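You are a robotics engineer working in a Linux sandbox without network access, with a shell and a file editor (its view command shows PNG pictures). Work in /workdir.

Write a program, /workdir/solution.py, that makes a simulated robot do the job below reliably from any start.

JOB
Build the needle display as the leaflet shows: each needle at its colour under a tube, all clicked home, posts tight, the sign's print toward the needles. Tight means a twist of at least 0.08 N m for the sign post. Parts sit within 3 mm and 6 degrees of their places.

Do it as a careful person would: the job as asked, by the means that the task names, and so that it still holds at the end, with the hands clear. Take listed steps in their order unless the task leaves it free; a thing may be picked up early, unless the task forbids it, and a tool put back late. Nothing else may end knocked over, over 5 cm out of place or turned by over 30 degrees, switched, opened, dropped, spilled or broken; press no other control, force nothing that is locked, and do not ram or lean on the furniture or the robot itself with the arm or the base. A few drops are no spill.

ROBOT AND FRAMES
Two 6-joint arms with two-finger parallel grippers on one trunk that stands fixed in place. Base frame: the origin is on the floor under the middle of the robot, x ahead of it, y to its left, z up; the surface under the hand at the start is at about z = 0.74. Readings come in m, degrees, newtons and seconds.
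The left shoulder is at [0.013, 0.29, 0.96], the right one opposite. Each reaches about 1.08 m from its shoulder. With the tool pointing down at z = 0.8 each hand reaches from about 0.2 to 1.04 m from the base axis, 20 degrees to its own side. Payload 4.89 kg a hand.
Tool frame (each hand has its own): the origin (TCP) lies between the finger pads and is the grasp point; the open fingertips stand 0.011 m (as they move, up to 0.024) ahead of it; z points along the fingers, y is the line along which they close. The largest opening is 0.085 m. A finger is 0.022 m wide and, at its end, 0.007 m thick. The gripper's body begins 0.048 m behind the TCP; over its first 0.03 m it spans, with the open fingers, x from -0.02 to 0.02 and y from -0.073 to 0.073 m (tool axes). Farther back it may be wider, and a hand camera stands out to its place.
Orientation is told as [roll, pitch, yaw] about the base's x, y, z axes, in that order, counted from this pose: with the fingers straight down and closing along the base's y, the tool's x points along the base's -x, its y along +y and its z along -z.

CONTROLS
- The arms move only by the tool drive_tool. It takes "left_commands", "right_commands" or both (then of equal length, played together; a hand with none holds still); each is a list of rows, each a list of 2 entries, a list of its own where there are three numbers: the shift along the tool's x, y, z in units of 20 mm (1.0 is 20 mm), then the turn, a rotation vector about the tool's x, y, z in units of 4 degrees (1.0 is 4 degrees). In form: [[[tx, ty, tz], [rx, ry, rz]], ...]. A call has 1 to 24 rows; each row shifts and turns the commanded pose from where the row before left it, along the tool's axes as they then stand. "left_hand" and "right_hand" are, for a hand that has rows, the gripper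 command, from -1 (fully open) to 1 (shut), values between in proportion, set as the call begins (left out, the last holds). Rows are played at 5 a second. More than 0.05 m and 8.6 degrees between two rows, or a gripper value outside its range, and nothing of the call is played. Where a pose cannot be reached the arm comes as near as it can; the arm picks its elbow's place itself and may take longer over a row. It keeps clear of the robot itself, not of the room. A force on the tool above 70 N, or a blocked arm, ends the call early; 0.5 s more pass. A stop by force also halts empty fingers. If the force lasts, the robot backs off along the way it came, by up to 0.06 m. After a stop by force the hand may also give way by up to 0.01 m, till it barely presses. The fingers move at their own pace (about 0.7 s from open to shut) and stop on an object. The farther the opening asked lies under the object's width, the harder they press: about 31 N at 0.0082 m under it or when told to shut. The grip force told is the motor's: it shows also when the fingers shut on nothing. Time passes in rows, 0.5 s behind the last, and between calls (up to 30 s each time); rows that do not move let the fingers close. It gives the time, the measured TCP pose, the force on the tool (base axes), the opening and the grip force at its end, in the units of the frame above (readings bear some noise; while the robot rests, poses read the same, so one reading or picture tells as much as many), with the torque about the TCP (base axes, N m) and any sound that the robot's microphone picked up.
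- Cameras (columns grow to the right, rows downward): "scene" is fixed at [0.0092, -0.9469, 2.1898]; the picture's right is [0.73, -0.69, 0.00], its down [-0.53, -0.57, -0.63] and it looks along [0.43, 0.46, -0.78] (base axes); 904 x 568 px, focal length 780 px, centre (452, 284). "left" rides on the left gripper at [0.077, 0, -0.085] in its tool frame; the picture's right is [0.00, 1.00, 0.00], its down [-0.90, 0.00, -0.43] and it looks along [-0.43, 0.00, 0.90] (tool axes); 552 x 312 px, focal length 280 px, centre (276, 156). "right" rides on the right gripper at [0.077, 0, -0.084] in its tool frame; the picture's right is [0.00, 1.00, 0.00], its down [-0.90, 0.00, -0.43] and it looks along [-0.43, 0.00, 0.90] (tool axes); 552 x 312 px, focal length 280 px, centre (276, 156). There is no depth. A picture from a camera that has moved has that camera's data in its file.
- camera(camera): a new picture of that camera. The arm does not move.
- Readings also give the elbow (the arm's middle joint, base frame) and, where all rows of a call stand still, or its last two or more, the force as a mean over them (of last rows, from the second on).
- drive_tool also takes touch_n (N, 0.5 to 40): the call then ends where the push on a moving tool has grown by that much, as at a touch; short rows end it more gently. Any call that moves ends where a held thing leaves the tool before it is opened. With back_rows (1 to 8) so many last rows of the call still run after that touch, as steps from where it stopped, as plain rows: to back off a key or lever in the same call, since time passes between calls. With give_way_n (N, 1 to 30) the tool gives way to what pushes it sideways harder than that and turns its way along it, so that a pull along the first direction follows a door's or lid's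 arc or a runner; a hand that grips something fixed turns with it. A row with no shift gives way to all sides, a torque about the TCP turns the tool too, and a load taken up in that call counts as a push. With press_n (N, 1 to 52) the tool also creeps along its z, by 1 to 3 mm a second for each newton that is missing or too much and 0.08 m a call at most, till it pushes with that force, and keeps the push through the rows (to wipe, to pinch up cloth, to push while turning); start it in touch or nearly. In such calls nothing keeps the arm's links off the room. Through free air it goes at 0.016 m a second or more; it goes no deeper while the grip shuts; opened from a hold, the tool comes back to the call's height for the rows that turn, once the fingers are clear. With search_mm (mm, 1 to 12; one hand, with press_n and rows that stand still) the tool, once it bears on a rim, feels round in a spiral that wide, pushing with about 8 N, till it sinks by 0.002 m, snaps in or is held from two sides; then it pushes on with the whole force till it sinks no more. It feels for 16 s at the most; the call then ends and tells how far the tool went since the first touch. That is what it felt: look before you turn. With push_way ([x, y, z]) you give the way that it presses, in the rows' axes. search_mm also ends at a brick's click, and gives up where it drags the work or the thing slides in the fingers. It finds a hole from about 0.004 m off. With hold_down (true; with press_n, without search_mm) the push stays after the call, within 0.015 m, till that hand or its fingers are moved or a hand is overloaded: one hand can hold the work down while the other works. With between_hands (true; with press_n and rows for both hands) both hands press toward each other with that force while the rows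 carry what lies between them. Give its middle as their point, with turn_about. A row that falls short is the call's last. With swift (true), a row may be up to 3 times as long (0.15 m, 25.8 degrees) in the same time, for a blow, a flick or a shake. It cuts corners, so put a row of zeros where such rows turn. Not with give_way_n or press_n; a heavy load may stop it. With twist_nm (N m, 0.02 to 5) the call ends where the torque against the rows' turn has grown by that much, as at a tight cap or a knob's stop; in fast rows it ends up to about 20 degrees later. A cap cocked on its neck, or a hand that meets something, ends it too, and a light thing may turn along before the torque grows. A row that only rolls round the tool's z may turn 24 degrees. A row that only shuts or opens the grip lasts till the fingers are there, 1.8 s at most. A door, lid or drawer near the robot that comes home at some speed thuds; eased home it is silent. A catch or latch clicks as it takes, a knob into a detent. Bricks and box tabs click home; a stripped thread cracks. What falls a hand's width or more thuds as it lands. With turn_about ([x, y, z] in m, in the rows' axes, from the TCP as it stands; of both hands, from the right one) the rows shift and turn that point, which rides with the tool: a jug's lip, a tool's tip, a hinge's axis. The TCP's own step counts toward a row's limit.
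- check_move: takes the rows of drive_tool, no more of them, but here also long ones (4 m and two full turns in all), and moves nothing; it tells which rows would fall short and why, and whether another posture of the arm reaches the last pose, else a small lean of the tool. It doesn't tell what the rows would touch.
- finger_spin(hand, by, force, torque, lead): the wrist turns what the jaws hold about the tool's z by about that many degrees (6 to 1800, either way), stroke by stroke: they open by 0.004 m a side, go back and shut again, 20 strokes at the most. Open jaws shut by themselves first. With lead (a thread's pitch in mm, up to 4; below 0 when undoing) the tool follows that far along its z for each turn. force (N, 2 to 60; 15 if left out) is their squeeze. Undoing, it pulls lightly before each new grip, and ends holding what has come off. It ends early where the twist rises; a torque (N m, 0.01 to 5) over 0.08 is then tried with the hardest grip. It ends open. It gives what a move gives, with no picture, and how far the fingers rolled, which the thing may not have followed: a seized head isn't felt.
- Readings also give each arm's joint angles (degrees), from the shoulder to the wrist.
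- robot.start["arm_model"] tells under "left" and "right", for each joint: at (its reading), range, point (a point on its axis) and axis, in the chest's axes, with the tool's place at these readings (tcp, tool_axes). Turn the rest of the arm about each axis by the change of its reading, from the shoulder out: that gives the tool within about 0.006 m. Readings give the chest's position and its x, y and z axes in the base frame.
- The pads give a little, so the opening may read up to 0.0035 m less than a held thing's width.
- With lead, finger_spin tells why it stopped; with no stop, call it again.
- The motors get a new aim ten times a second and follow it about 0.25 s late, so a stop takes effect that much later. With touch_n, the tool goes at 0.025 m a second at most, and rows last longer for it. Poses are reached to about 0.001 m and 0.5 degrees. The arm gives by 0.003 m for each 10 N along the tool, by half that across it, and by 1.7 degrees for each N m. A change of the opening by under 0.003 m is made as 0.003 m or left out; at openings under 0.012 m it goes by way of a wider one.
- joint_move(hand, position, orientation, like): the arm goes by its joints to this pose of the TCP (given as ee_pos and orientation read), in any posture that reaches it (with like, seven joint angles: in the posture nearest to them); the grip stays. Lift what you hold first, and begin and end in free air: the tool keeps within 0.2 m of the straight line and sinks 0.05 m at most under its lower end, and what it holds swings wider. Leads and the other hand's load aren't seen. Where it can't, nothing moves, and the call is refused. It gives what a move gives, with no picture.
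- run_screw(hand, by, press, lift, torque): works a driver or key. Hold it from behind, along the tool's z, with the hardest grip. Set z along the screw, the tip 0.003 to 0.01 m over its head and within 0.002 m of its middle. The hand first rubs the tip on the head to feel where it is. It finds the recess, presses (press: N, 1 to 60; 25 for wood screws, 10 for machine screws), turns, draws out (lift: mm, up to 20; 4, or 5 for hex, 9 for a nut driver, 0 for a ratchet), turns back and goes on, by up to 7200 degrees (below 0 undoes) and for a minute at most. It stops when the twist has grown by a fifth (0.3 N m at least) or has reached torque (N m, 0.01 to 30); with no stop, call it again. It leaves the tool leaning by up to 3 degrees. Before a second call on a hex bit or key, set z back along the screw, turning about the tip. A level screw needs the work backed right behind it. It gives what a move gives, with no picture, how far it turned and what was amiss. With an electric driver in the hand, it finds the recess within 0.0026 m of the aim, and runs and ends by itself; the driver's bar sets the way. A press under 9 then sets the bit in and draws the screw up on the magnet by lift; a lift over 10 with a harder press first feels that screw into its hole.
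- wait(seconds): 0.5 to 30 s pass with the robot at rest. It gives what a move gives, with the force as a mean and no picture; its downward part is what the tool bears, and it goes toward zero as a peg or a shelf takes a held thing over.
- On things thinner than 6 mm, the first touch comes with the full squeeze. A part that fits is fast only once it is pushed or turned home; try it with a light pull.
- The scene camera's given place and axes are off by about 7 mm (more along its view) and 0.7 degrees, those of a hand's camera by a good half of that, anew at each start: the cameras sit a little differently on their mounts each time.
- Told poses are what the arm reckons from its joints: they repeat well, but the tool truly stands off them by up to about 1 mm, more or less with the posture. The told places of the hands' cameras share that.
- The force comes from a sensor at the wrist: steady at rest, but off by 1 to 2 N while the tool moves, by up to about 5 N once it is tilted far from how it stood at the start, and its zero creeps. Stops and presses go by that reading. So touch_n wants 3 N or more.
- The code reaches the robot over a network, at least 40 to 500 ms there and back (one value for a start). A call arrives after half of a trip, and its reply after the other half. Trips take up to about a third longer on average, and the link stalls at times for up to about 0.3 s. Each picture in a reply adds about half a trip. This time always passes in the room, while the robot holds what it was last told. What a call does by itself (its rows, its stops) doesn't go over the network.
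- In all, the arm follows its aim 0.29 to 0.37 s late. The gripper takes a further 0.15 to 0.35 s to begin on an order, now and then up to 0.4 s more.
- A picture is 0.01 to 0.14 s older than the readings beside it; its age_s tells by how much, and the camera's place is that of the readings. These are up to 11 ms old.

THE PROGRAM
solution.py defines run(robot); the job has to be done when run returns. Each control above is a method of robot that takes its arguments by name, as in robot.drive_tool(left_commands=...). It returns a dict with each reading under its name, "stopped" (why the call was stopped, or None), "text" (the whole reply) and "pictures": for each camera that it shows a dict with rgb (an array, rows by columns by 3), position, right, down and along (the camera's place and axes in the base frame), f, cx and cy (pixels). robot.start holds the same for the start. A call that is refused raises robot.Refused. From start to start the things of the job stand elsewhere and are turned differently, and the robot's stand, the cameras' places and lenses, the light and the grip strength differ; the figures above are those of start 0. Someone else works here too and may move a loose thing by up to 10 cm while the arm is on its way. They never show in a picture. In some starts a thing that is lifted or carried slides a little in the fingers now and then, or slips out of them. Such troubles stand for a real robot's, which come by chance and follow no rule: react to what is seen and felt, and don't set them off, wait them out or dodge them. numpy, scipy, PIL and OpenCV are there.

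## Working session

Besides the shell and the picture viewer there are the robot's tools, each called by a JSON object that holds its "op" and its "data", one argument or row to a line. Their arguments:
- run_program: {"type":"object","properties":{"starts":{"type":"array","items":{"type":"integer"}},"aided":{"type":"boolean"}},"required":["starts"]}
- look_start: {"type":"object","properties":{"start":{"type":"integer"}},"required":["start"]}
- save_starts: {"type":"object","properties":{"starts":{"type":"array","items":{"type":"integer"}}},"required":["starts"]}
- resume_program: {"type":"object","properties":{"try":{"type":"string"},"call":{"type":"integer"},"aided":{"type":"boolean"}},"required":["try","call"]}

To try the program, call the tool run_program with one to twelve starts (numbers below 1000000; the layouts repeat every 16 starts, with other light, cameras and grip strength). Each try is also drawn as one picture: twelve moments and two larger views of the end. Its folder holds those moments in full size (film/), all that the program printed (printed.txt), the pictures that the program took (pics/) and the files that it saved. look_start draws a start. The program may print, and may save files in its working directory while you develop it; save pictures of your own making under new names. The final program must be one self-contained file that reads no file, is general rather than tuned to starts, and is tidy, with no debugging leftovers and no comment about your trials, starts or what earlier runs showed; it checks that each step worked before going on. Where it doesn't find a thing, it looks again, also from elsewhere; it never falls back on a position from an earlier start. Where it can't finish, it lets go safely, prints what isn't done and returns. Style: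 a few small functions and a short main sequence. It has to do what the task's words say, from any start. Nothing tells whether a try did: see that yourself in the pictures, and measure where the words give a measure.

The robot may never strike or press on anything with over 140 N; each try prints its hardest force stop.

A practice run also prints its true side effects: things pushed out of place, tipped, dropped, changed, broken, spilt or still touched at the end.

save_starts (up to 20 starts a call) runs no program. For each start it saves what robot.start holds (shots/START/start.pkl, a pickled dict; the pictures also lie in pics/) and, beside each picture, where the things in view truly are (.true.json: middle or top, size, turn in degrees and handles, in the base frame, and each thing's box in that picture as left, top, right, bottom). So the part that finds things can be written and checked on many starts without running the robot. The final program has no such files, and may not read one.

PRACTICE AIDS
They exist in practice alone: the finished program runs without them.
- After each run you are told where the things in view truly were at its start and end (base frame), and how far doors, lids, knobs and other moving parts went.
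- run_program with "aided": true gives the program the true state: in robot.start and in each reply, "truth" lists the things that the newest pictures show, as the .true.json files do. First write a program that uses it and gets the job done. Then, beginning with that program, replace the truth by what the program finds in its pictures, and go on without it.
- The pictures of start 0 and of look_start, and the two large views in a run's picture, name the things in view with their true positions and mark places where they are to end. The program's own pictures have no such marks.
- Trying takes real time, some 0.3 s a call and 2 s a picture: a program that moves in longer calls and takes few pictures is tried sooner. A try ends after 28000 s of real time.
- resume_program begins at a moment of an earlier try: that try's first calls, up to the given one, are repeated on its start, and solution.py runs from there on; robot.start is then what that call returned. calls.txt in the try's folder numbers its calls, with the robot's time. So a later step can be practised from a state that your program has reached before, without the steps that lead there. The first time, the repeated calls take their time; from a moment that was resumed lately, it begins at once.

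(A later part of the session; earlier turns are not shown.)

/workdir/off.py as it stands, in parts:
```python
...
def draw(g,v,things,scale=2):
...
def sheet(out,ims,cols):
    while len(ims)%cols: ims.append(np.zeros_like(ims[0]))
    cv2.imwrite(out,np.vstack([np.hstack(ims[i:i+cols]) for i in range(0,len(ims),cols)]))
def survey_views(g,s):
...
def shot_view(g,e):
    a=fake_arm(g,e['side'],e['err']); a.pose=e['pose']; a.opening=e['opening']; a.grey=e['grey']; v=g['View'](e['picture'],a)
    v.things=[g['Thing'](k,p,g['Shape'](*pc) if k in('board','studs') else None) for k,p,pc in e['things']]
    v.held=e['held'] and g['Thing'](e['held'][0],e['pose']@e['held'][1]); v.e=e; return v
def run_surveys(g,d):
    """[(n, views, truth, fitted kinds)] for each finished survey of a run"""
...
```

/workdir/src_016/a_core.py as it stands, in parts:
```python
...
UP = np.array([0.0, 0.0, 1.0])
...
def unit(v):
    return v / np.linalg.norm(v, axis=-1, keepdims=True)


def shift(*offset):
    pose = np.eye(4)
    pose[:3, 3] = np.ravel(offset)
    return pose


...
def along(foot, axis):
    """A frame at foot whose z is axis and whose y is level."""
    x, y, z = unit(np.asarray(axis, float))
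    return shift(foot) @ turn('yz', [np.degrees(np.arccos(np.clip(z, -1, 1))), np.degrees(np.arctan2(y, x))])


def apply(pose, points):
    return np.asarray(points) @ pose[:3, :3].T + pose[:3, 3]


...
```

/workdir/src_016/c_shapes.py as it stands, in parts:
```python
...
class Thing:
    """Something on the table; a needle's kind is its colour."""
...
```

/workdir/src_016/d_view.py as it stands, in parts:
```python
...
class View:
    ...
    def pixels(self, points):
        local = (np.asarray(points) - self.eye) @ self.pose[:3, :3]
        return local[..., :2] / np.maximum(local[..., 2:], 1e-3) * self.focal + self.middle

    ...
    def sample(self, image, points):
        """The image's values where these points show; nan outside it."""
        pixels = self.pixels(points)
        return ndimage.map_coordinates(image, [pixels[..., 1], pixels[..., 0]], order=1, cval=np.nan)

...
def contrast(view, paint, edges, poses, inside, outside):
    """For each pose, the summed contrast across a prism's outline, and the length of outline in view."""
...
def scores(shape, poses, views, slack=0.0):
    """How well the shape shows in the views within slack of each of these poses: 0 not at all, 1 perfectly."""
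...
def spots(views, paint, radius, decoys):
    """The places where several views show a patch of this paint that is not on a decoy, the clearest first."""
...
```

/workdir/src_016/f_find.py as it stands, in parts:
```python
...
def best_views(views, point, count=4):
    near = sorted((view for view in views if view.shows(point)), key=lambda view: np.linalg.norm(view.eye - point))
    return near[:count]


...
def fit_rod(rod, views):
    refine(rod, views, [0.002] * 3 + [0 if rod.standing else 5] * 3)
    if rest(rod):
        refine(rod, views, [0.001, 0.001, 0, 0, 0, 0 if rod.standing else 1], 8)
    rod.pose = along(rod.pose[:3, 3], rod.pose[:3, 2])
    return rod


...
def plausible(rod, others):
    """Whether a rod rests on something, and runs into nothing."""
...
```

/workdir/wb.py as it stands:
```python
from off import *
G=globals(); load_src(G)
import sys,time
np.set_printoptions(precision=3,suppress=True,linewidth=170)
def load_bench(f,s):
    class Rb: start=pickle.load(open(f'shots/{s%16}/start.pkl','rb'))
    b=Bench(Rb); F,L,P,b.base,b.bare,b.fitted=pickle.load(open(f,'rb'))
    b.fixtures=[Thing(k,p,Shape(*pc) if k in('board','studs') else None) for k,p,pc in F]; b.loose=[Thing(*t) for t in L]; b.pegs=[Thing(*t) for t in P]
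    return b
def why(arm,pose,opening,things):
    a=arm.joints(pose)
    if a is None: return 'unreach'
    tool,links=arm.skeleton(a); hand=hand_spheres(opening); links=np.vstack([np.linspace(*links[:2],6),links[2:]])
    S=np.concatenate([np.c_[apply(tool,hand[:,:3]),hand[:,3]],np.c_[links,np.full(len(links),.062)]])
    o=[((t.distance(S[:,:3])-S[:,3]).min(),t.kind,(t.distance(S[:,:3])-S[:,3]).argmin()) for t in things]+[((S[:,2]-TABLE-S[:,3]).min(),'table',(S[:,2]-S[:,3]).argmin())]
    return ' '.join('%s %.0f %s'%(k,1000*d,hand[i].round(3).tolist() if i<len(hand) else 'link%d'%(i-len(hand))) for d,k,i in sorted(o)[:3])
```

View /workdir/view/w.png

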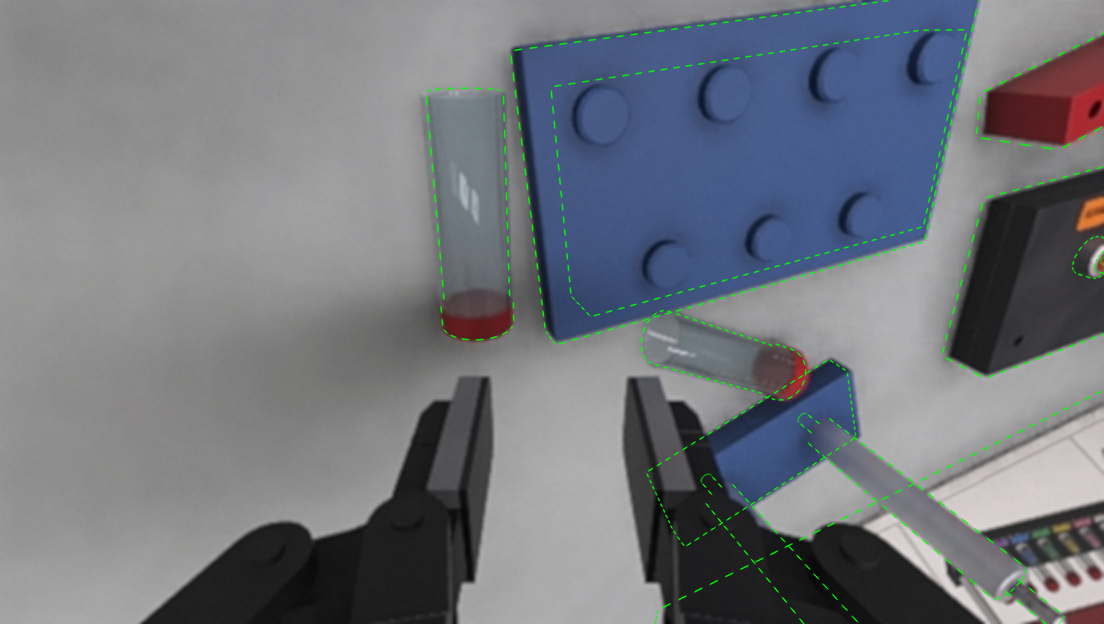

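```bash
cd /workdir && export OMP_NUM_THREADS=1 && cat > v14.py <<'EOF'
from wb import *
R=run_surveys(G,'runs/016_start45'); print([r[0] for r in R]); ims=[]
c=np.array([.971,.148,.748])
for k in (2,4):
    n,E,T,after=R[k]; V=[shot_view(G,e) for e in E]
    print([t for t in T if 'post' in t['name']])
    others=[t for t in shot_view(G,after).things if t.kind!='post' or t.standing]
    print(spots(V,'steel',.008,[t for t in others if t.kind in('leaflet','sign')])[:10])
    vs=best_views(V,c,4)
    for yaw in (31,211):
        t=Thing('post',along(c,[np.cos(np.radians(yaw)),np.sin(np.radians(yaw)),0])@shift(0,0,-.06)); s0=scores(t.shape,[t.pose],vs); fit_rod(t,vs)
        print(yaw,s0,t.score,t.anchor,t.pose[:3,2],plausible(t,others),[[np.round(np.divide(*contrast(v,pn,e,t.pose[None],0,0)),2)[0].item() for v in vs] for pn,e in t.shape.rims if pn])
    for v in vs[:3]:
        u=np.int32(v.pixels(c))*2; im=draw(G,v,[],2)
        ims.append(cv2.copyMakeBorder(im,300,300,300,300,cv2.BORDER_CONSTANT)[u[1]+300-150:u[1]+300+150,u[0]+300-220:u[0]+300+220])
        print([round(float(v.sample(v.tint[...,k],c[None])[0]),2) for k in range(3)])
sheet('view/w.png',ims,3)
EOF
python3 v14.py
```

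```text
[54, 459, 588, 642, 696, 756, 810, 864]
[{'name': 'sign post', 'centre': [0.971, 0.148, 0.748], 'size': [0.016, 0.016, 0.12], 'yaw': 121.0, 'tilt': 90, 'foot_top_z': [0.737, 0.759]}]
[[ 0.831  0.128  0.776]
 [ 0.909  0.131  0.76 ]
 [ 0.793  0.046  0.744]
 [ 0.828  0.085  0.77 ]
 [ 0.793  0.033  0.744]
 [ 0.902  0.13   0.768]
 [ 0.781 -0.275  0.744]
 [ 0.792  0.156  0.744]
 [ 0.792 -0.149  0.744]
 [ 0.823  0.003  0.82 ]]
31 [-0.101] 0.1301787783232949 [0.971 0.158 0.757] [0.811 0.576 0.096] True [[0.12, 0.44, 0.09, 0.35], [0.0, 0.01, 0.01, 0.01]]
211 [-0.055] 0.06544314348559406 [0.975 0.148 0.748] [-0.844 -0.537  0.   ] True [[-0.23, 0.25, -0.23, 0.24], [0.13, 0.06, 0.25, nan]]
[0.02, 0.02, 0.02]
[0.01, 0.04, 0.13]
[0.03, 0.01, 0.04]
[{'name': 'sign post', 'centre': [0.971, 0.148, 0.748], 'size': [0.016, 0.016, 0.12], 'yaw': 121.0, 'tilt': 90, 'foot_top_z': [0.737, 0.759]}]
[[ 0.833  0.126  0.776]
 [ 0.826 -0.121  0.818]
 [ 0.877  0.164  0.786]
 [ 0.666  0.137  0.752]
 [ 0.66   0.163  0.752]
 [ 0.671  0.119  0.752]
 [ 0.674  0.108  0.75 ]
 [ 0.794  0.151  0.744]
 [ 0.875  0.161  0.808]
 [ 0.793 -0.121  0.744]]
31 [-0.149] 0.15264490184481383 [0.973 0.136 0.756] [0.831 0.542 0.123] True [[0.32, 0.26, 0.28, 0.45], [-0.01, 0.02, 0.0, -0.0]]
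211 [-0.079] 0.085842225570497 [0.975 0.139 0.748] [-0.964 -0.267  0.   ] True [[0.11, 0.12, -0.05, 0.14], [0.12, 0.17, 0.07, 0.07]]
[0.02, 0.03, 0.06]
[0.03, 0.02, 0.03]
[0.01, 0.03, 0.2]/workdir/v14.py:12: RuntimeWarning: invalid value encountered in divide
  print(yaw,s0,t.score,t.anchor,t.pose[:3,2],plausible(t,others),[[np.round(np.divide(*contrast(v,pn,e,t.pose[None],0,0)),2)[0].item() for v in vs] for pn,e in t.shape.rims if pn])
```

View /workdir/view/w.png

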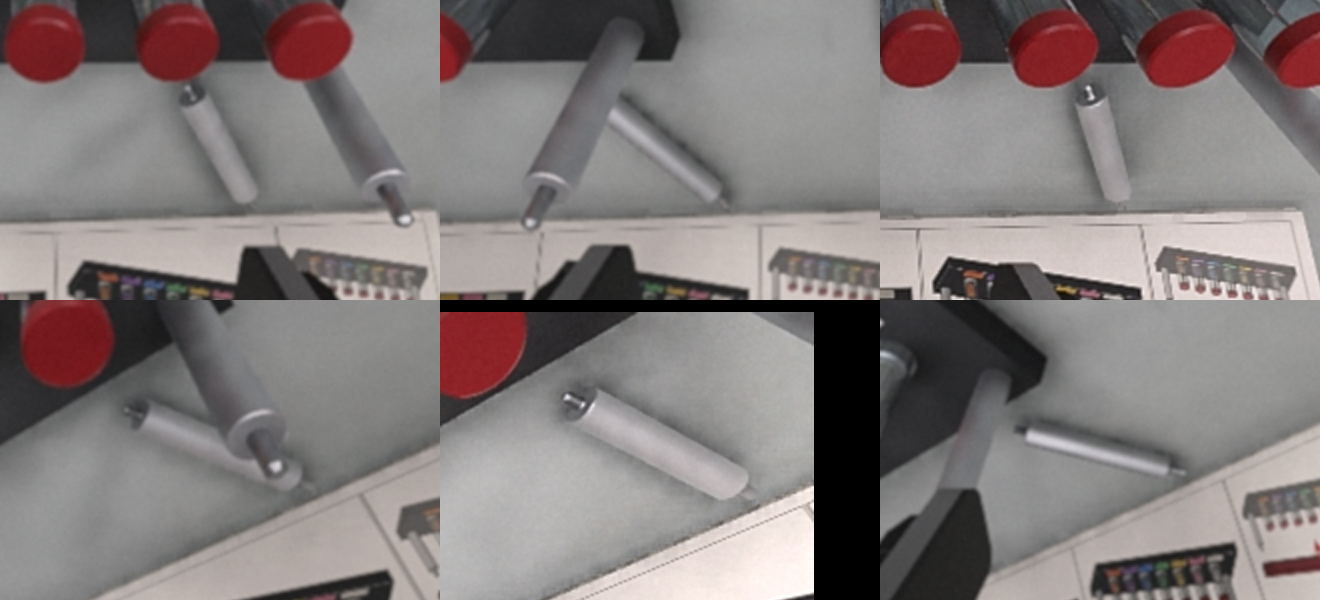

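```bash
cd /workdir && export OMP_NUM_THREADS=1 && cat > v15.py <<'EOF'
from wb import *
R=run_surveys(G,'runs/016_start45')
def prof(V,pose,zs):
    for v in best_views(V,apply(pose,.06*UP),4):
        P=apply(pose,zs[:,None]*UP); side=unit(np.cross(pose[:3,2],P-v.eye))
        pts=P[None]+side[None]*np.arange(-16,16.1,2)[:,None,None]/1000
        t=[np.nanmedian(v.sample(v.tint[...,k],pts),1) for k in range(3)]
        print('  L',np.nan_to_num(100*t[2]).astype(int),'\n  C',np.nan_to_num(100*(t[0]+t[1])).astype(int))
c=np.array([.971,.148,.748]); pose=along(c,[np.cos(np.radians(31)),np.sin(np.radians(31)),0])@shift(0,0,-.06)
for k in (2,4):
    n,E,T,after=R[k]; V=[shot_view(G,e) for e in E]; print(n); prof(V,pose,np.linspace(.03,.1,20))
for s in (17,30,27):
    V,T=survey_views(G,s); p=[t for t in T if 'sign post' in t['name']][0]; print('standing',s); prof(V,shift(np.array(p['centre'])-.06*UP),np.linspace(.06,.1,20))
EOF
python3 v15.py 2>&1 | grep -v Warn
```

```text
588
  L [-21 -26 -31 -34 -27 -10  -2   1   4   4   1  -4 -14 -29 -33 -27 -22] 
  C [-1 -1 -1  0  0  2  3  3  3  3  3  2  1  0  0  0 -1]
  L [  0  -1  -3  -5 -10  -8   4  13  12  -1 -16 -28 -42 -52 -43 -29 -20] 
  C [0 0 0 0 1 3 4 4 4 3 2 1 0 0 0 0 0]
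  L [-11 -17 -26 -35 -39 -17  -4   0   2   4   4   0  -4 -21 -25 -23 -20] 
  C [-1 -1 -1 -1  0  1  2  2  3  3  3  2  2  0 -1 -1 -1]
  L [ -4  -4  -5  -8 -12 -11   0   7   6  -3 -15 -26 -41 -53 -44 -31 -22] 
  C [-1 -1 -1  0  0  2  4  4  3  3  2  1  0  0 -1 -1  0]
696
  L [ -6 -10 -15 -19 -18  -8  -3   2   5   4  -9 -20 -25 -40 -39 -31 -28] 
  C [ 0  0 -1 -1  0  2  4  4  4  4  3  3  2  1  2  3  3]
  L [ -8 -12 -17 -23 -26  -8  -3   1   4   4  -2 -10 -19 -44 -38 -28 -23] 
  C [ 0  0  0 -1  0  2  3  3  4  4  3  2  1  0  0  0  0]
  L [  0  -1   0  -2  -8  -2  17  26  19   0 -23 -39 -50 -51 -41 -29 -21] 
  C [0 0 0 0 1 3 4 4 4 3 2 0 0 0 0 0 0]
  L [-13 -18 -22 -25 -25 -14  -6  -1   2   1  -2  -9 -20 -40 -45 -37 -28] 
  C [-1 -1 -1 -1  0  2  3  4  3  3  2  2  1  0  0  0  0]
standing 17
  L [  1   1   1   2   4 -26 -33 -38 -40 -38 -37 -39 -45   2   3   2   1] 
  C [0 0 0 0 0 1 3 5 6 7 8 7 6 1 0 0 1]
  L [ -1   0   0   0  -6 -33 -34 -35 -36 -40 -40 -31 -17   1   1   1   1] 
  C [0 0 0 0 2 6 7 8 7 5 4 2 0 0 0 0 0]
  L [  5   5   4   5  -9 -30 -33 -38 -42 -43 -38 -28  -7   5   5   5   5] 
  C [0 0 0 0 2 5 8 9 9 7 4 2 1 0 0 0 0]
  L [  2   3   3   3   2 -25 -36 -40 -37 -37 -40 -45 -49  -3   2   0  -2] 
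  C [0 0 0 0 1 2 4 6 7 7 7 7 3 1 0 0 0]
standing 30
  L [ -4  -4  -4  -4 -14 -19 -15 -11 -16 -21 -27 -29 -16  -6  -6  -6  -6] 
  C [0 0 0 0 1 2 3 3 3 3 2 1 0 0 0 0 0]
  L [-36 -41 -33  -6  -9 -11 -12 -20 -27 -31 -34 -31  -9  -1  -1  -2  -2] 
  C [4 3 1 0 1 2 3 3 3 2 1 0 0 0 0 0 0]
  L [-11  -9  -9  -8 -10 -21 -22 -19 -12  -7 -13 -20 -20  -9 -11 -14 -16] 
  C [0 0 0 1 1 1 1 2 3 4 4 3 3 1 0 0 0]
  L [ -1  -1  -1  -3 -11 -16 -12 -11 -15 -21 -24 -21  -9  -3  -3  -4  -4] 
  C [0 0 0 0 1 3 4 3 3 3 3 1 0 0 0 0 0]
standing 27
  L [ -4  -4  -4 -10 -24 -27 -26 -26 -26 -27 -26 -18  -6  -5  -5  -5  -5] 
  C [0 0 0 0 1 2 2 2 2 2 2 1 0 0 0 0 0]
  L [ -2  -2  -2  -7 -24 -28 -27 -25 -23 -22 -23 -19  -8  -6  -6  -6  -6] 
  C [0 0 0 0 1 2 3 3 4 4 3 2 0 0 0 0 0]
  L [ -1  -1  -1  -7 -20 -22 -19 -19 -20 -20 -19 -11  -3  -1  -1  -1  -1] 
  C [0 0 1 1 2 3 3 4 3 3 2 1 0 0 0 0 0]
  L [-17  -1  -1  -2 -18 -24 -26 -30 -33 -34 -33 -28  -7  -3  -4  -4  -4] 
  C [1 0 0 0 0 2 2 3 2 2 1 1 0 0 0 0 0]
```

```bash
cd /workdir && grep -h search_mm runs/016_*/log.txt | sed -E 's/.*gap [0-9.]+ //; s/the (left|right) went.*\]//' | sort | uniq -c; grep -h -B1 -A3 search_mm runs/016_start4[145]/log.txt | grep -E "gap (1[56]|19|20)\." | cut -c1-220; sed -n '/^#473/,/^#587/p' runs/016_start33/log.txt | cut -c1-230
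```

```text
     20  
     18 row 3: SANK 
     55 row 3: SANK  heard: snap
   #580 l t1678 {'touch_n': 4} off [0.1,0.9,15.1] 0.3deg F [0.2,0.8,-2.3] T [-0.01,0.04,0.0] gap 20.0 row 4: TOUCH
   #581 l t1684 {'press_n': 10.0, 'search_mm': 3} off [2.2,-0.5,-9.4] 2.0deg F [-0.1,-0.6,0.8] T [-0.07,0.04,0.0] gap 20.0 row 3: SANK the left went: [0.0019, -0.0003, -0.0084]
   #573 r t1807 {'touch_n': 4} off [-0.0,-0.0,10.9] 0.2deg F [-1.3,0.6,-0.7] T [-0.05,-0.2,-0.06] gap 15.6 row 13: TOUCH
   #574 r t1812 {'press_n': 10.0, 'search_mm': 3} off [-0.7,0.1,-4.7] 0.7deg F [0.9,2.7,0.2] T [-0.12,-0.03,-0.05] gap 15.6 row 3: SANK the right went: [-0.0004, -0.0001, -0.0001]
   #710 r t2256 {'touch_n': 4} off [-0.6,-0.6,21.0] 0.2deg F [-1.0,0.9,-0.2] T [-0.22,-0.04,0.02] gap 19.9 row 3: TOUCH
   #711 r t2260 {'press_n': 10.0, 'search_mm': 3} off [-0.8,-0.2,-14.8] 0.3deg F [0.0,0.2,0.2] T [0.0,0.02,0.04] gap 19.9 row 3: SANK the right went: [-0.0011, -0.0004, -0.0146]
   #397 r t1193 {'touch_n': 4} off [-0.8,0.5,11.1] 0.3deg F [-0.5,1.8,-1.2] T [-0.14,-0.27,-0.1] gap 16.0 row 13: TOUCH
   #398 r t1211 {'press_n': 10.0, 'search_mm': 3} off [0.2,-2.8,-1.7] 1.0deg F [-0.2,4.2,4.3] T [0.06,-0.35,-0.13] gap 16.0  the right went: [0.0005, -0.0027, -0.0015]
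   #400 r t1216 {'touch_n': 11.0} off [-0.2,0.1,12.6] 0.3deg F [-0.3,2.5,-1.3] T [-0.11,-0.3,-0.12] gap 16.0 row 7: TOUCH
   #401 r t1234 {'press_n': 12.0, 'search_mm': 5} off [2.1,5.8,-1.6] 0.6deg F [-2.4,1.5,3.0] T [-0.13,-0.12,-0.1] gap 15.6  the right went: [0.0015, 0.0057, -0.0018]
   #492 r t1481 {'touch_n': 4} off [0.0,0.1,11.3] 0.4deg F [0.2,1.9,-1.8] T [-0.17,-0.2,-0.07] gap 16.0 row 13: TOUCH
   #493 r t1492 {'press_n': 10.0, 'search_mm': 3} off [0.6,-0.9,-5.8] 0.4deg F [-0.1,1.8,-2.1] T [-0.11,-0.18,-0.08] gap 16.0 row 3: SANK the right went: [0.0011, -0.001, -0.0057]
#473 choose green_tube right insert from [870.0,-393.0,752.0] lie lean 38 w 24 merit 6.9
  base moved [-0.2,0.1] yaw -0.08
  close 0.58 moved [-0.5,-0.4,0.0] 0.6deg err [1,-0,0] tilt 90/90 
   #483 r t1406 {'touch_n': 4} off [-0.0,0.4,0.6] 0.1deg F [1.8,0.5,0.6] T [-0.1,0.13,0.27] gap 33.3 
   #484 r t1408 ('grip', 0) off [-0.1,0.0,0.0] 0.1deg F [1.3,0.5,0.9] T [-0.14,0.09,0.21] gap 24.4 
  held err [-1,-3,2] tilt 0/3
   #491 r t1428 {'touch_n': 4} off [0.4,-0.2,14.3] 0.4deg F [1.5,1.3,1.0] T [-0.12,0.15,0.08] gap 23.9 row 17: TOUCH
   #492 r t1429 {'touch_n': 4} off [0.4,-0.3,14.3] 0.4deg F [1.4,1.3,1.4] T [-0.15,0.11,0.06] gap 23.9 row 2: TOUCH
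   #493 r t1440 {'press_n': 20, 'search_mm': 3} off [-2.9,-1.9,-6.0] 4.6deg F [1.7,0.8,2.5] T [-0.04,0.22,0.16] gap 23.9 row 3: SANK the right went: [-0.0028, -0.0021, -0.006]
   #494 r t1443 {'touch_n': 22} off [-0.2,0.2,19.1] 0.7deg F [1.6,1.2,3.5] T [-0.01,0.16,0.11] gap 23.9 row 11: TOUCH
   #496 r t1462 {'press_n': 24, 'search_mm': 5} off [-0.9,4.0,-1.4] 4.1deg F [3.3,2.0,6.4] T [0.33,-0.09,0.09] gap 23.9  the right went: [-0.0008, 0.004, -0.001]
   #499 r t1469 {'touch_n': 26} off [0.9,0.0,17.9] 0.8deg F [0.7,1.2,3.6] T [0.04,0.06,0.07] gap 23.9 row 15: TOUCH
  !! NOT HOME [-0.8,2.8,-0.4]
  held err [-4,-1,-0] tilt 28/33
  base moved [0.1,0.1] yaw -0.16
  held err [-1,-3,-2] tilt 0/5
   #510 r t1495 {'touch_n': 4} off [-0.3,0.8,7.5] 0.2deg F [1.0,-0.1,0.5] T [0.04,0.1,0.12] gap 23.9 row 17: TOUCH
   #511 r t1499 {'touch_n': 20} off [-0.1,0.4,15.4] 0.8deg F [1.7,1.7,2.0] T [-0.19,0.14,0.16] gap 23.9 row 12: TOUCH
   #512 r t1516 {'press_n': 20, 'search_mm': 3} off [-0.6,2.2,-0.6] 3.9deg F [10.5,0.5,8.1] T [-0.14,-0.13,0.18] gap 23.9  the right went: [-0.0005, 0.0025, -0.0007]
   #515 r t1522 {'touch_n': 22} off [0.0,0.2,18.4] 0.4deg F [1.9,-0.1,3.2] T [-0.12,0.18,0.16] gap 23.9 row 12: TOUCH
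   #517 r t1541 {'press_n': 24, 'search_mm': 5} off [1.5,-0.3,-0.8] 3.7deg F [-7.5,-7.2,9.9] T [-0.03,0.33,0.17] gap 23.9  the right went: [0.0011, -0.0003, -0.0007]
   #520 r t1547 {'touch_n': 26} off [0.3,0.1,20.7] 0.2deg F [-3.3,0.5,3.1] T [0.04,0.1,0.1] gap 23.9 row 14: TOUCH
  !! NOT HOME [1.2,3.3,-1.8]
  held err [-4,-0,-1] tilt 28/38
  base moved [0.2,-0.2] yaw -0.07
  held err [-1,-2,-2] tilt 0/9
   #528 r t1569 {'touch_n': 4} off [-0.2,0.1,19.2] 0.5deg F [0.9,0.0,0.1] T [-0.03,0.1,0.08] gap 23.9 row 16: TOUCH
   #529 r t1570 {'touch_n': 4} off [-0.0,0.2,16.7] 0.2deg F [0.5,-0.6,0.3] T [0.01,0.07,0.05] gap 23.9 row 3: TOUCH
   #530 r t1578 {'press_n': 20, 'search_mm': 3} off [-2.5,2.3,-12.6] 3.3deg F [0.3,-1.0,3.2] T [-0.05,0.19,0.11] gap 23.9 row 3: SANK the right went: [-0.0023, 0.0023, -0.0076]
   #531 r t1582 {'touch_n': 22} off [0.0,0.1,18.7] 0.4deg F [1.9,-0.1,4.7] T [0.02,0.16,0.16] gap 23.9 row 11: TOUCH
   #533 r t1601 {'press_n': 24, 'search_mm': 5} off [-3.3,0.9,-1.8] 3.9deg F [2.7,-2.0,8.2] T [0.15,-0.03,0.07] gap 23.9  the right went: [-0.0033, 0.0008, -0.0016]
   #535 r t1606 {'touch_n': 26} off [0.4,-1.0,18.1] 0.5deg F [2.6,-1.7,3.6] T [0.06,0.0,0.05] gap 23.9 row 14: TOUCH
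  !! NOT HOME [-4.6,2.0,-6.5]
  held err [-5,-0,-5] tilt 28/31
  base moved [-0.1,-0.0] yaw -0.11
  !! #538 insert the green tube did not go into its seat
  !! #538 fill the green tube did not go into its seat
   #539 l t1617 ('grip', 0.0245) off [0.1,0.1,-0.1] 0.0deg F [-0.1,0.8,-0.1] T [-0.13,-0.03,-0.01] gap 24.4 
   #545 r t1635 {'touch_n': 3} off [0.8,0.2,1.1] 0.6deg F [-0.3,-0.7,2.5] T [-0.03,-0.07,0.0] gap 23.9 
   #546 r t1637 ('grip', 0.029900000000000003) off [0.2,-0.1,-2.0] 0.5deg F [-0.3,-0.5,0.7] T [-0.01,0.05,-0.02] gap 30.4 
   #548 r t1641 ('grip', 0.0852) off [0.2,0.3,0.0] 0.1deg F [0.0,-0.4,0.2] T [-0.03,0.02,-0.04] gap 85.3 
   #567 l t1676 ('grip', 0.0852) off [-0.1,0.1,0.0] 0.0deg F [0.2,0.3,-0.2] T [-0.07,0.01,-0.01] gap 85.3 
#587 survey si66 tu70 tu68 tu63 tu51 po51 po48 [814.3,48.8]
```

```bash
cd /workdir && ls && wc -l src/*.py && cat src/a_core.py src/b_arm.py
```

```text
body.py
brief.py
build.sh
exp
f1.py
f2.py
geo.py
lib0.py
mont.py
ns
off.py
old
p1.py
p2.py
p3.py
par.sh
pics
runs
sh.py
shots
solution.py
src
src_015
src_016
src_ok014
start0
sv
t1.py
t10.py
t11.py
t12.py
t13.py
t14.py
t2.py
t3.py
t4.py
t5.py
t6.py
t7.py
t8.py
t9.py
v1.py
v10.py
v11.py
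v12.py
v13.py
v14.py
v15.py
v2.py
v3.py
v4.py
v5.py
v6.py
v7.py
v8.py
v9.py
view
wb.py
   79 src/a_core.py
   99 src/b_arm.py
  106 src/c_shapes.py
  153 src/d_view.py
  105 src/e_base.py
  202 src/f_find.py
  162 src/g_bench.py
  163 src/h_pick.py
  279 src/i_job.py
 1348 total
"""Builds the needle display: needles, cover tubes, sign posts and the sign, in the leaflet's order."""
import collections
import itertools

import cv2
import numpy as np
from scipy import ndimage
from scipy.optimize import least_squares
from scipy.spatial.transform import Rotation

# Lengths are in metres, angles in degrees, forces in newtons.
TABLE = 0.74
UP = np.array([0.0, 0.0, 1.0])
DOWN = np.diag([-1.0, 1.0, -1.0, 1.0])      # the tool's pose with the fingers straight down


class Trouble(Exception):
    """A step did not work out."""


# ---------------------------------------------------------------- poses

def unit(v):
    return v / np.linalg.norm(v, axis=-1, keepdims=True)


def shift(*offset):
    pose = np.eye(4)
    pose[:3, 3] = np.ravel(offset)
    return pose


def turn(axes, angles):
    pose = np.eye(4)
    pose[:3, :3] = Rotation.from_euler(axes, angles, degrees=True).as_matrix()
    return pose


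def spin(vector):
    pose = np.eye(4)
    pose[:3, :3] = Rotation.from_rotvec(vector).as_matrix()
    return pose


def along(foot, axis):
    """A frame at foot whose z is axis and whose y is level."""
    x, y, z = unit(np.asarray(axis, float))
    return shift(foot) @ turn('yz', [np.degrees(np.arccos(np.clip(z, -1, 1))), np.degrees(np.arctan2(y, x))])


def apply(pose, points):
    return np.asarray(points) @ pose[:3, :3].T + pose[:3, 3]


def raised(pose, height):
    return shift(0, 0, height) @ pose


def inverse(pose):
    return np.linalg.inv(pose)


def apart(a, b):
    """The distance and the angle between two poses."""
    angle = Rotation.from_matrix(a[:3, :3].T @ b[:3, :3]).magnitude()
    return np.linalg.norm(a[:3, 3] - b[:3, 3]), np.degrees(angle)


def near(a, b, distance, angle):
    return np.all(np.less(apart(a, b), (distance, angle)))


def line(a, b, step=0.04, step_angle=8.0):
    """Evenly spaced poses from a (left out) to b."""
    distance, angle = apart(a, b)
    count = max(1, int(np.ceil(max(distance / step, angle / step_angle))))
    vector = Rotation.from_matrix(a[:3, :3].T @ b[:3, :3]).as_rotvec()
    return [shift((b - a)[:3, 3] * t) @ a @ spin(vector * t) for t in np.arange(1, count + 1) / count]


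# ---------------------------------------------------------------- the arms

SHOULDER = np.array([0.06, -0.42, 0.96])    # of the right arm; the left arm is its mirror image
UPPER_ARM, FOREARM, SIDE_STEP, WRIST, HAND = 0.425, 0.392, 0.134, 0.1, 0.242
JOINT_LOW = np.array([-100, -60, 16, -55, 22, -170])
JOINT_HIGH = np.array([100, 105, 155, 200, 158, 170])
FULL_OPENING = 0.0852
YIELD = 0.0006                              # how far the tool gives to a newton


def as_rows(poses):
    """The rows of drive_tool that lead from the first of these poses through the others."""
    steps = [inverse(a) @ b for a, b in zip(poses, poses[1:])]
    return [[list(step[:3, 3] / 0.02), list(Rotation.from_matrix(step[:3, :3]).as_rotvec(degrees=True) / 4)]
            for step in steps]


class Arm:
    """One arm with its gripper and its hand camera."""

    def __init__(self, robot, side):
        self.robot, self.side = robot, side
        self.mirror = np.diag([1.0, 1.0 if side == 'right' else -1.0, 1.0, 1.0])
        self.camera_error, self.grey = np.zeros(6), None
        self.held = None            # the part in the fingers, with its pose in the tool's frame
        self.clicked = False
        self.read(robot.start)

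    def read(self, reply):
        self.pose = shift(reply[self.side + '_ee_pos']) @ turn('xyz', reply[self.side + '_orientation']) @ DOWN
        self.angles = np.delete(reply[self.side + '_joint angles'], 2)
        self.opening = reply[self.side + '_finger_gap']
        self.force = np.array(reply[self.side + '_wrist_force'])

    def joints(self, pose, slack=0):
        """The joint angles for a tool pose, elbow up; None where it is out of comfortable reach."""
        x, _, z, tcp = (self.mirror @ pose)[:3].T
        centre = tcp - HAND * z - SHOULDER
        pan = np.arctan2(centre[1], centre[0]) - np.arcsin(min(1.0, SIDE_STEP / np.hypot(*centre[:2])))
        out, across = np.array([np.cos(pan), np.sin(pan), 0]), np.array([-np.sin(pan), np.cos(pan), 0])
        link = unit(np.cross(z, across))
        radius, height = (centre - WRIST * link) @ out, centre[2] - WRIST * link[2]
        bend = np.arccos(np.clip((radius ** 2 + height ** 2 - UPPER_ARM ** 2 - FOREARM ** 2)
                                 / (2 * UPPER_ARM * FOREARM), -1, 1))
        lift = np.arctan2(radius, height) - np.arctan2(FOREARM * np.sin(bend), UPPER_ARM + FOREARM * np.cos(bend))
        angles = np.degrees([pan, lift, bend, lift + bend + np.arctan2(link[2], link @ out),
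                             np.arccos(z @ across), np.arctan2(np.cross(x, link) @ z, -link @ x)])
        return angles if np.all((JOINT_LOW - slack < angles) & (angles < JOINT_HIGH + slack)) else None

    def skeleton(self, angles):
        """The tool pose and the chain of points from the elbow to the wrist for these joint angles."""
        pan, lift, bend, pitch, swing, roll = angles
        frames = [shift(SHOULDER) @ turn('yz', [lift, pan]) @ shift(0, 0, UPPER_ARM)]
        frames.append(frames[-1] @ turn('y', bend) @ shift(0, 0, FOREARM))
        frames.append(frames[-1] @ turn('y', -pitch) @ shift(0, SIDE_STEP, 0))
        frames.append(frames[-1] @ shift(WRIST, 0, 0))
        tool = frames[-1] @ turn('x', 90 - swing) @ DOWN @ turn('z', roll) @ shift(0, 0, HAND)
        return self.mirror @ tool @ self.mirror, np.array([(self.mirror @ f)[:3, 3] for f in frames])

    def drive(self, poses, opening=None, **options):
        """Plays a path of tool poses; tells if it was stopped on the way."""
        if opening is not None:
            options[self.side + '_hand'] = float(np.clip(1 - 2 * opening / FULL_OPENING, -1, 1))
        for first in range(0, len(poses), 24):
            rows = as_rows([self.pose] + poses[first:first + 24])
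            reply = self.robot.drive_tool(**{self.side + '_commands': rows}, **options)
            self.read(reply)
            self.clicked |= 'snap' in reply['text']
            if self.held and self.opening < 0.0012:
                self.held = None
                raise Trouble('a part slipped out of the fingers')
            if reply['stopped']:
                return True
        return False

    def move(self, pose, step=0.04, **options):
        return self.drive(line(self.pose, pose, step), **options)

    def settle(self, pose):
        """Moves to a pose and corrects what the joints fall short."""
        for _ in range(4):
            self.move(pose, 0.015)
            if near(self.pose, pose, 0.0005, 0.4):
                break
        if not near(self.pose, pose, 0.003, 2):
            raise Trouble('the arm does not get to its place')

    def relax(self, unloaded):
        """Gives way until the wrist feels about what it felt in free air."""
        for _ in range(3):
            if np.linalg.norm(self.force - unloaded) > 4:
                self.move(shift(0.8 * YIELD * (self.force - unloaded)) @ self.pose)

    def grip(self, opening):
        self.drive([self.pose], opening)

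    def look(self):
        return View(self.robot.camera(camera=self.side)['pictures'][self.side], self)
```

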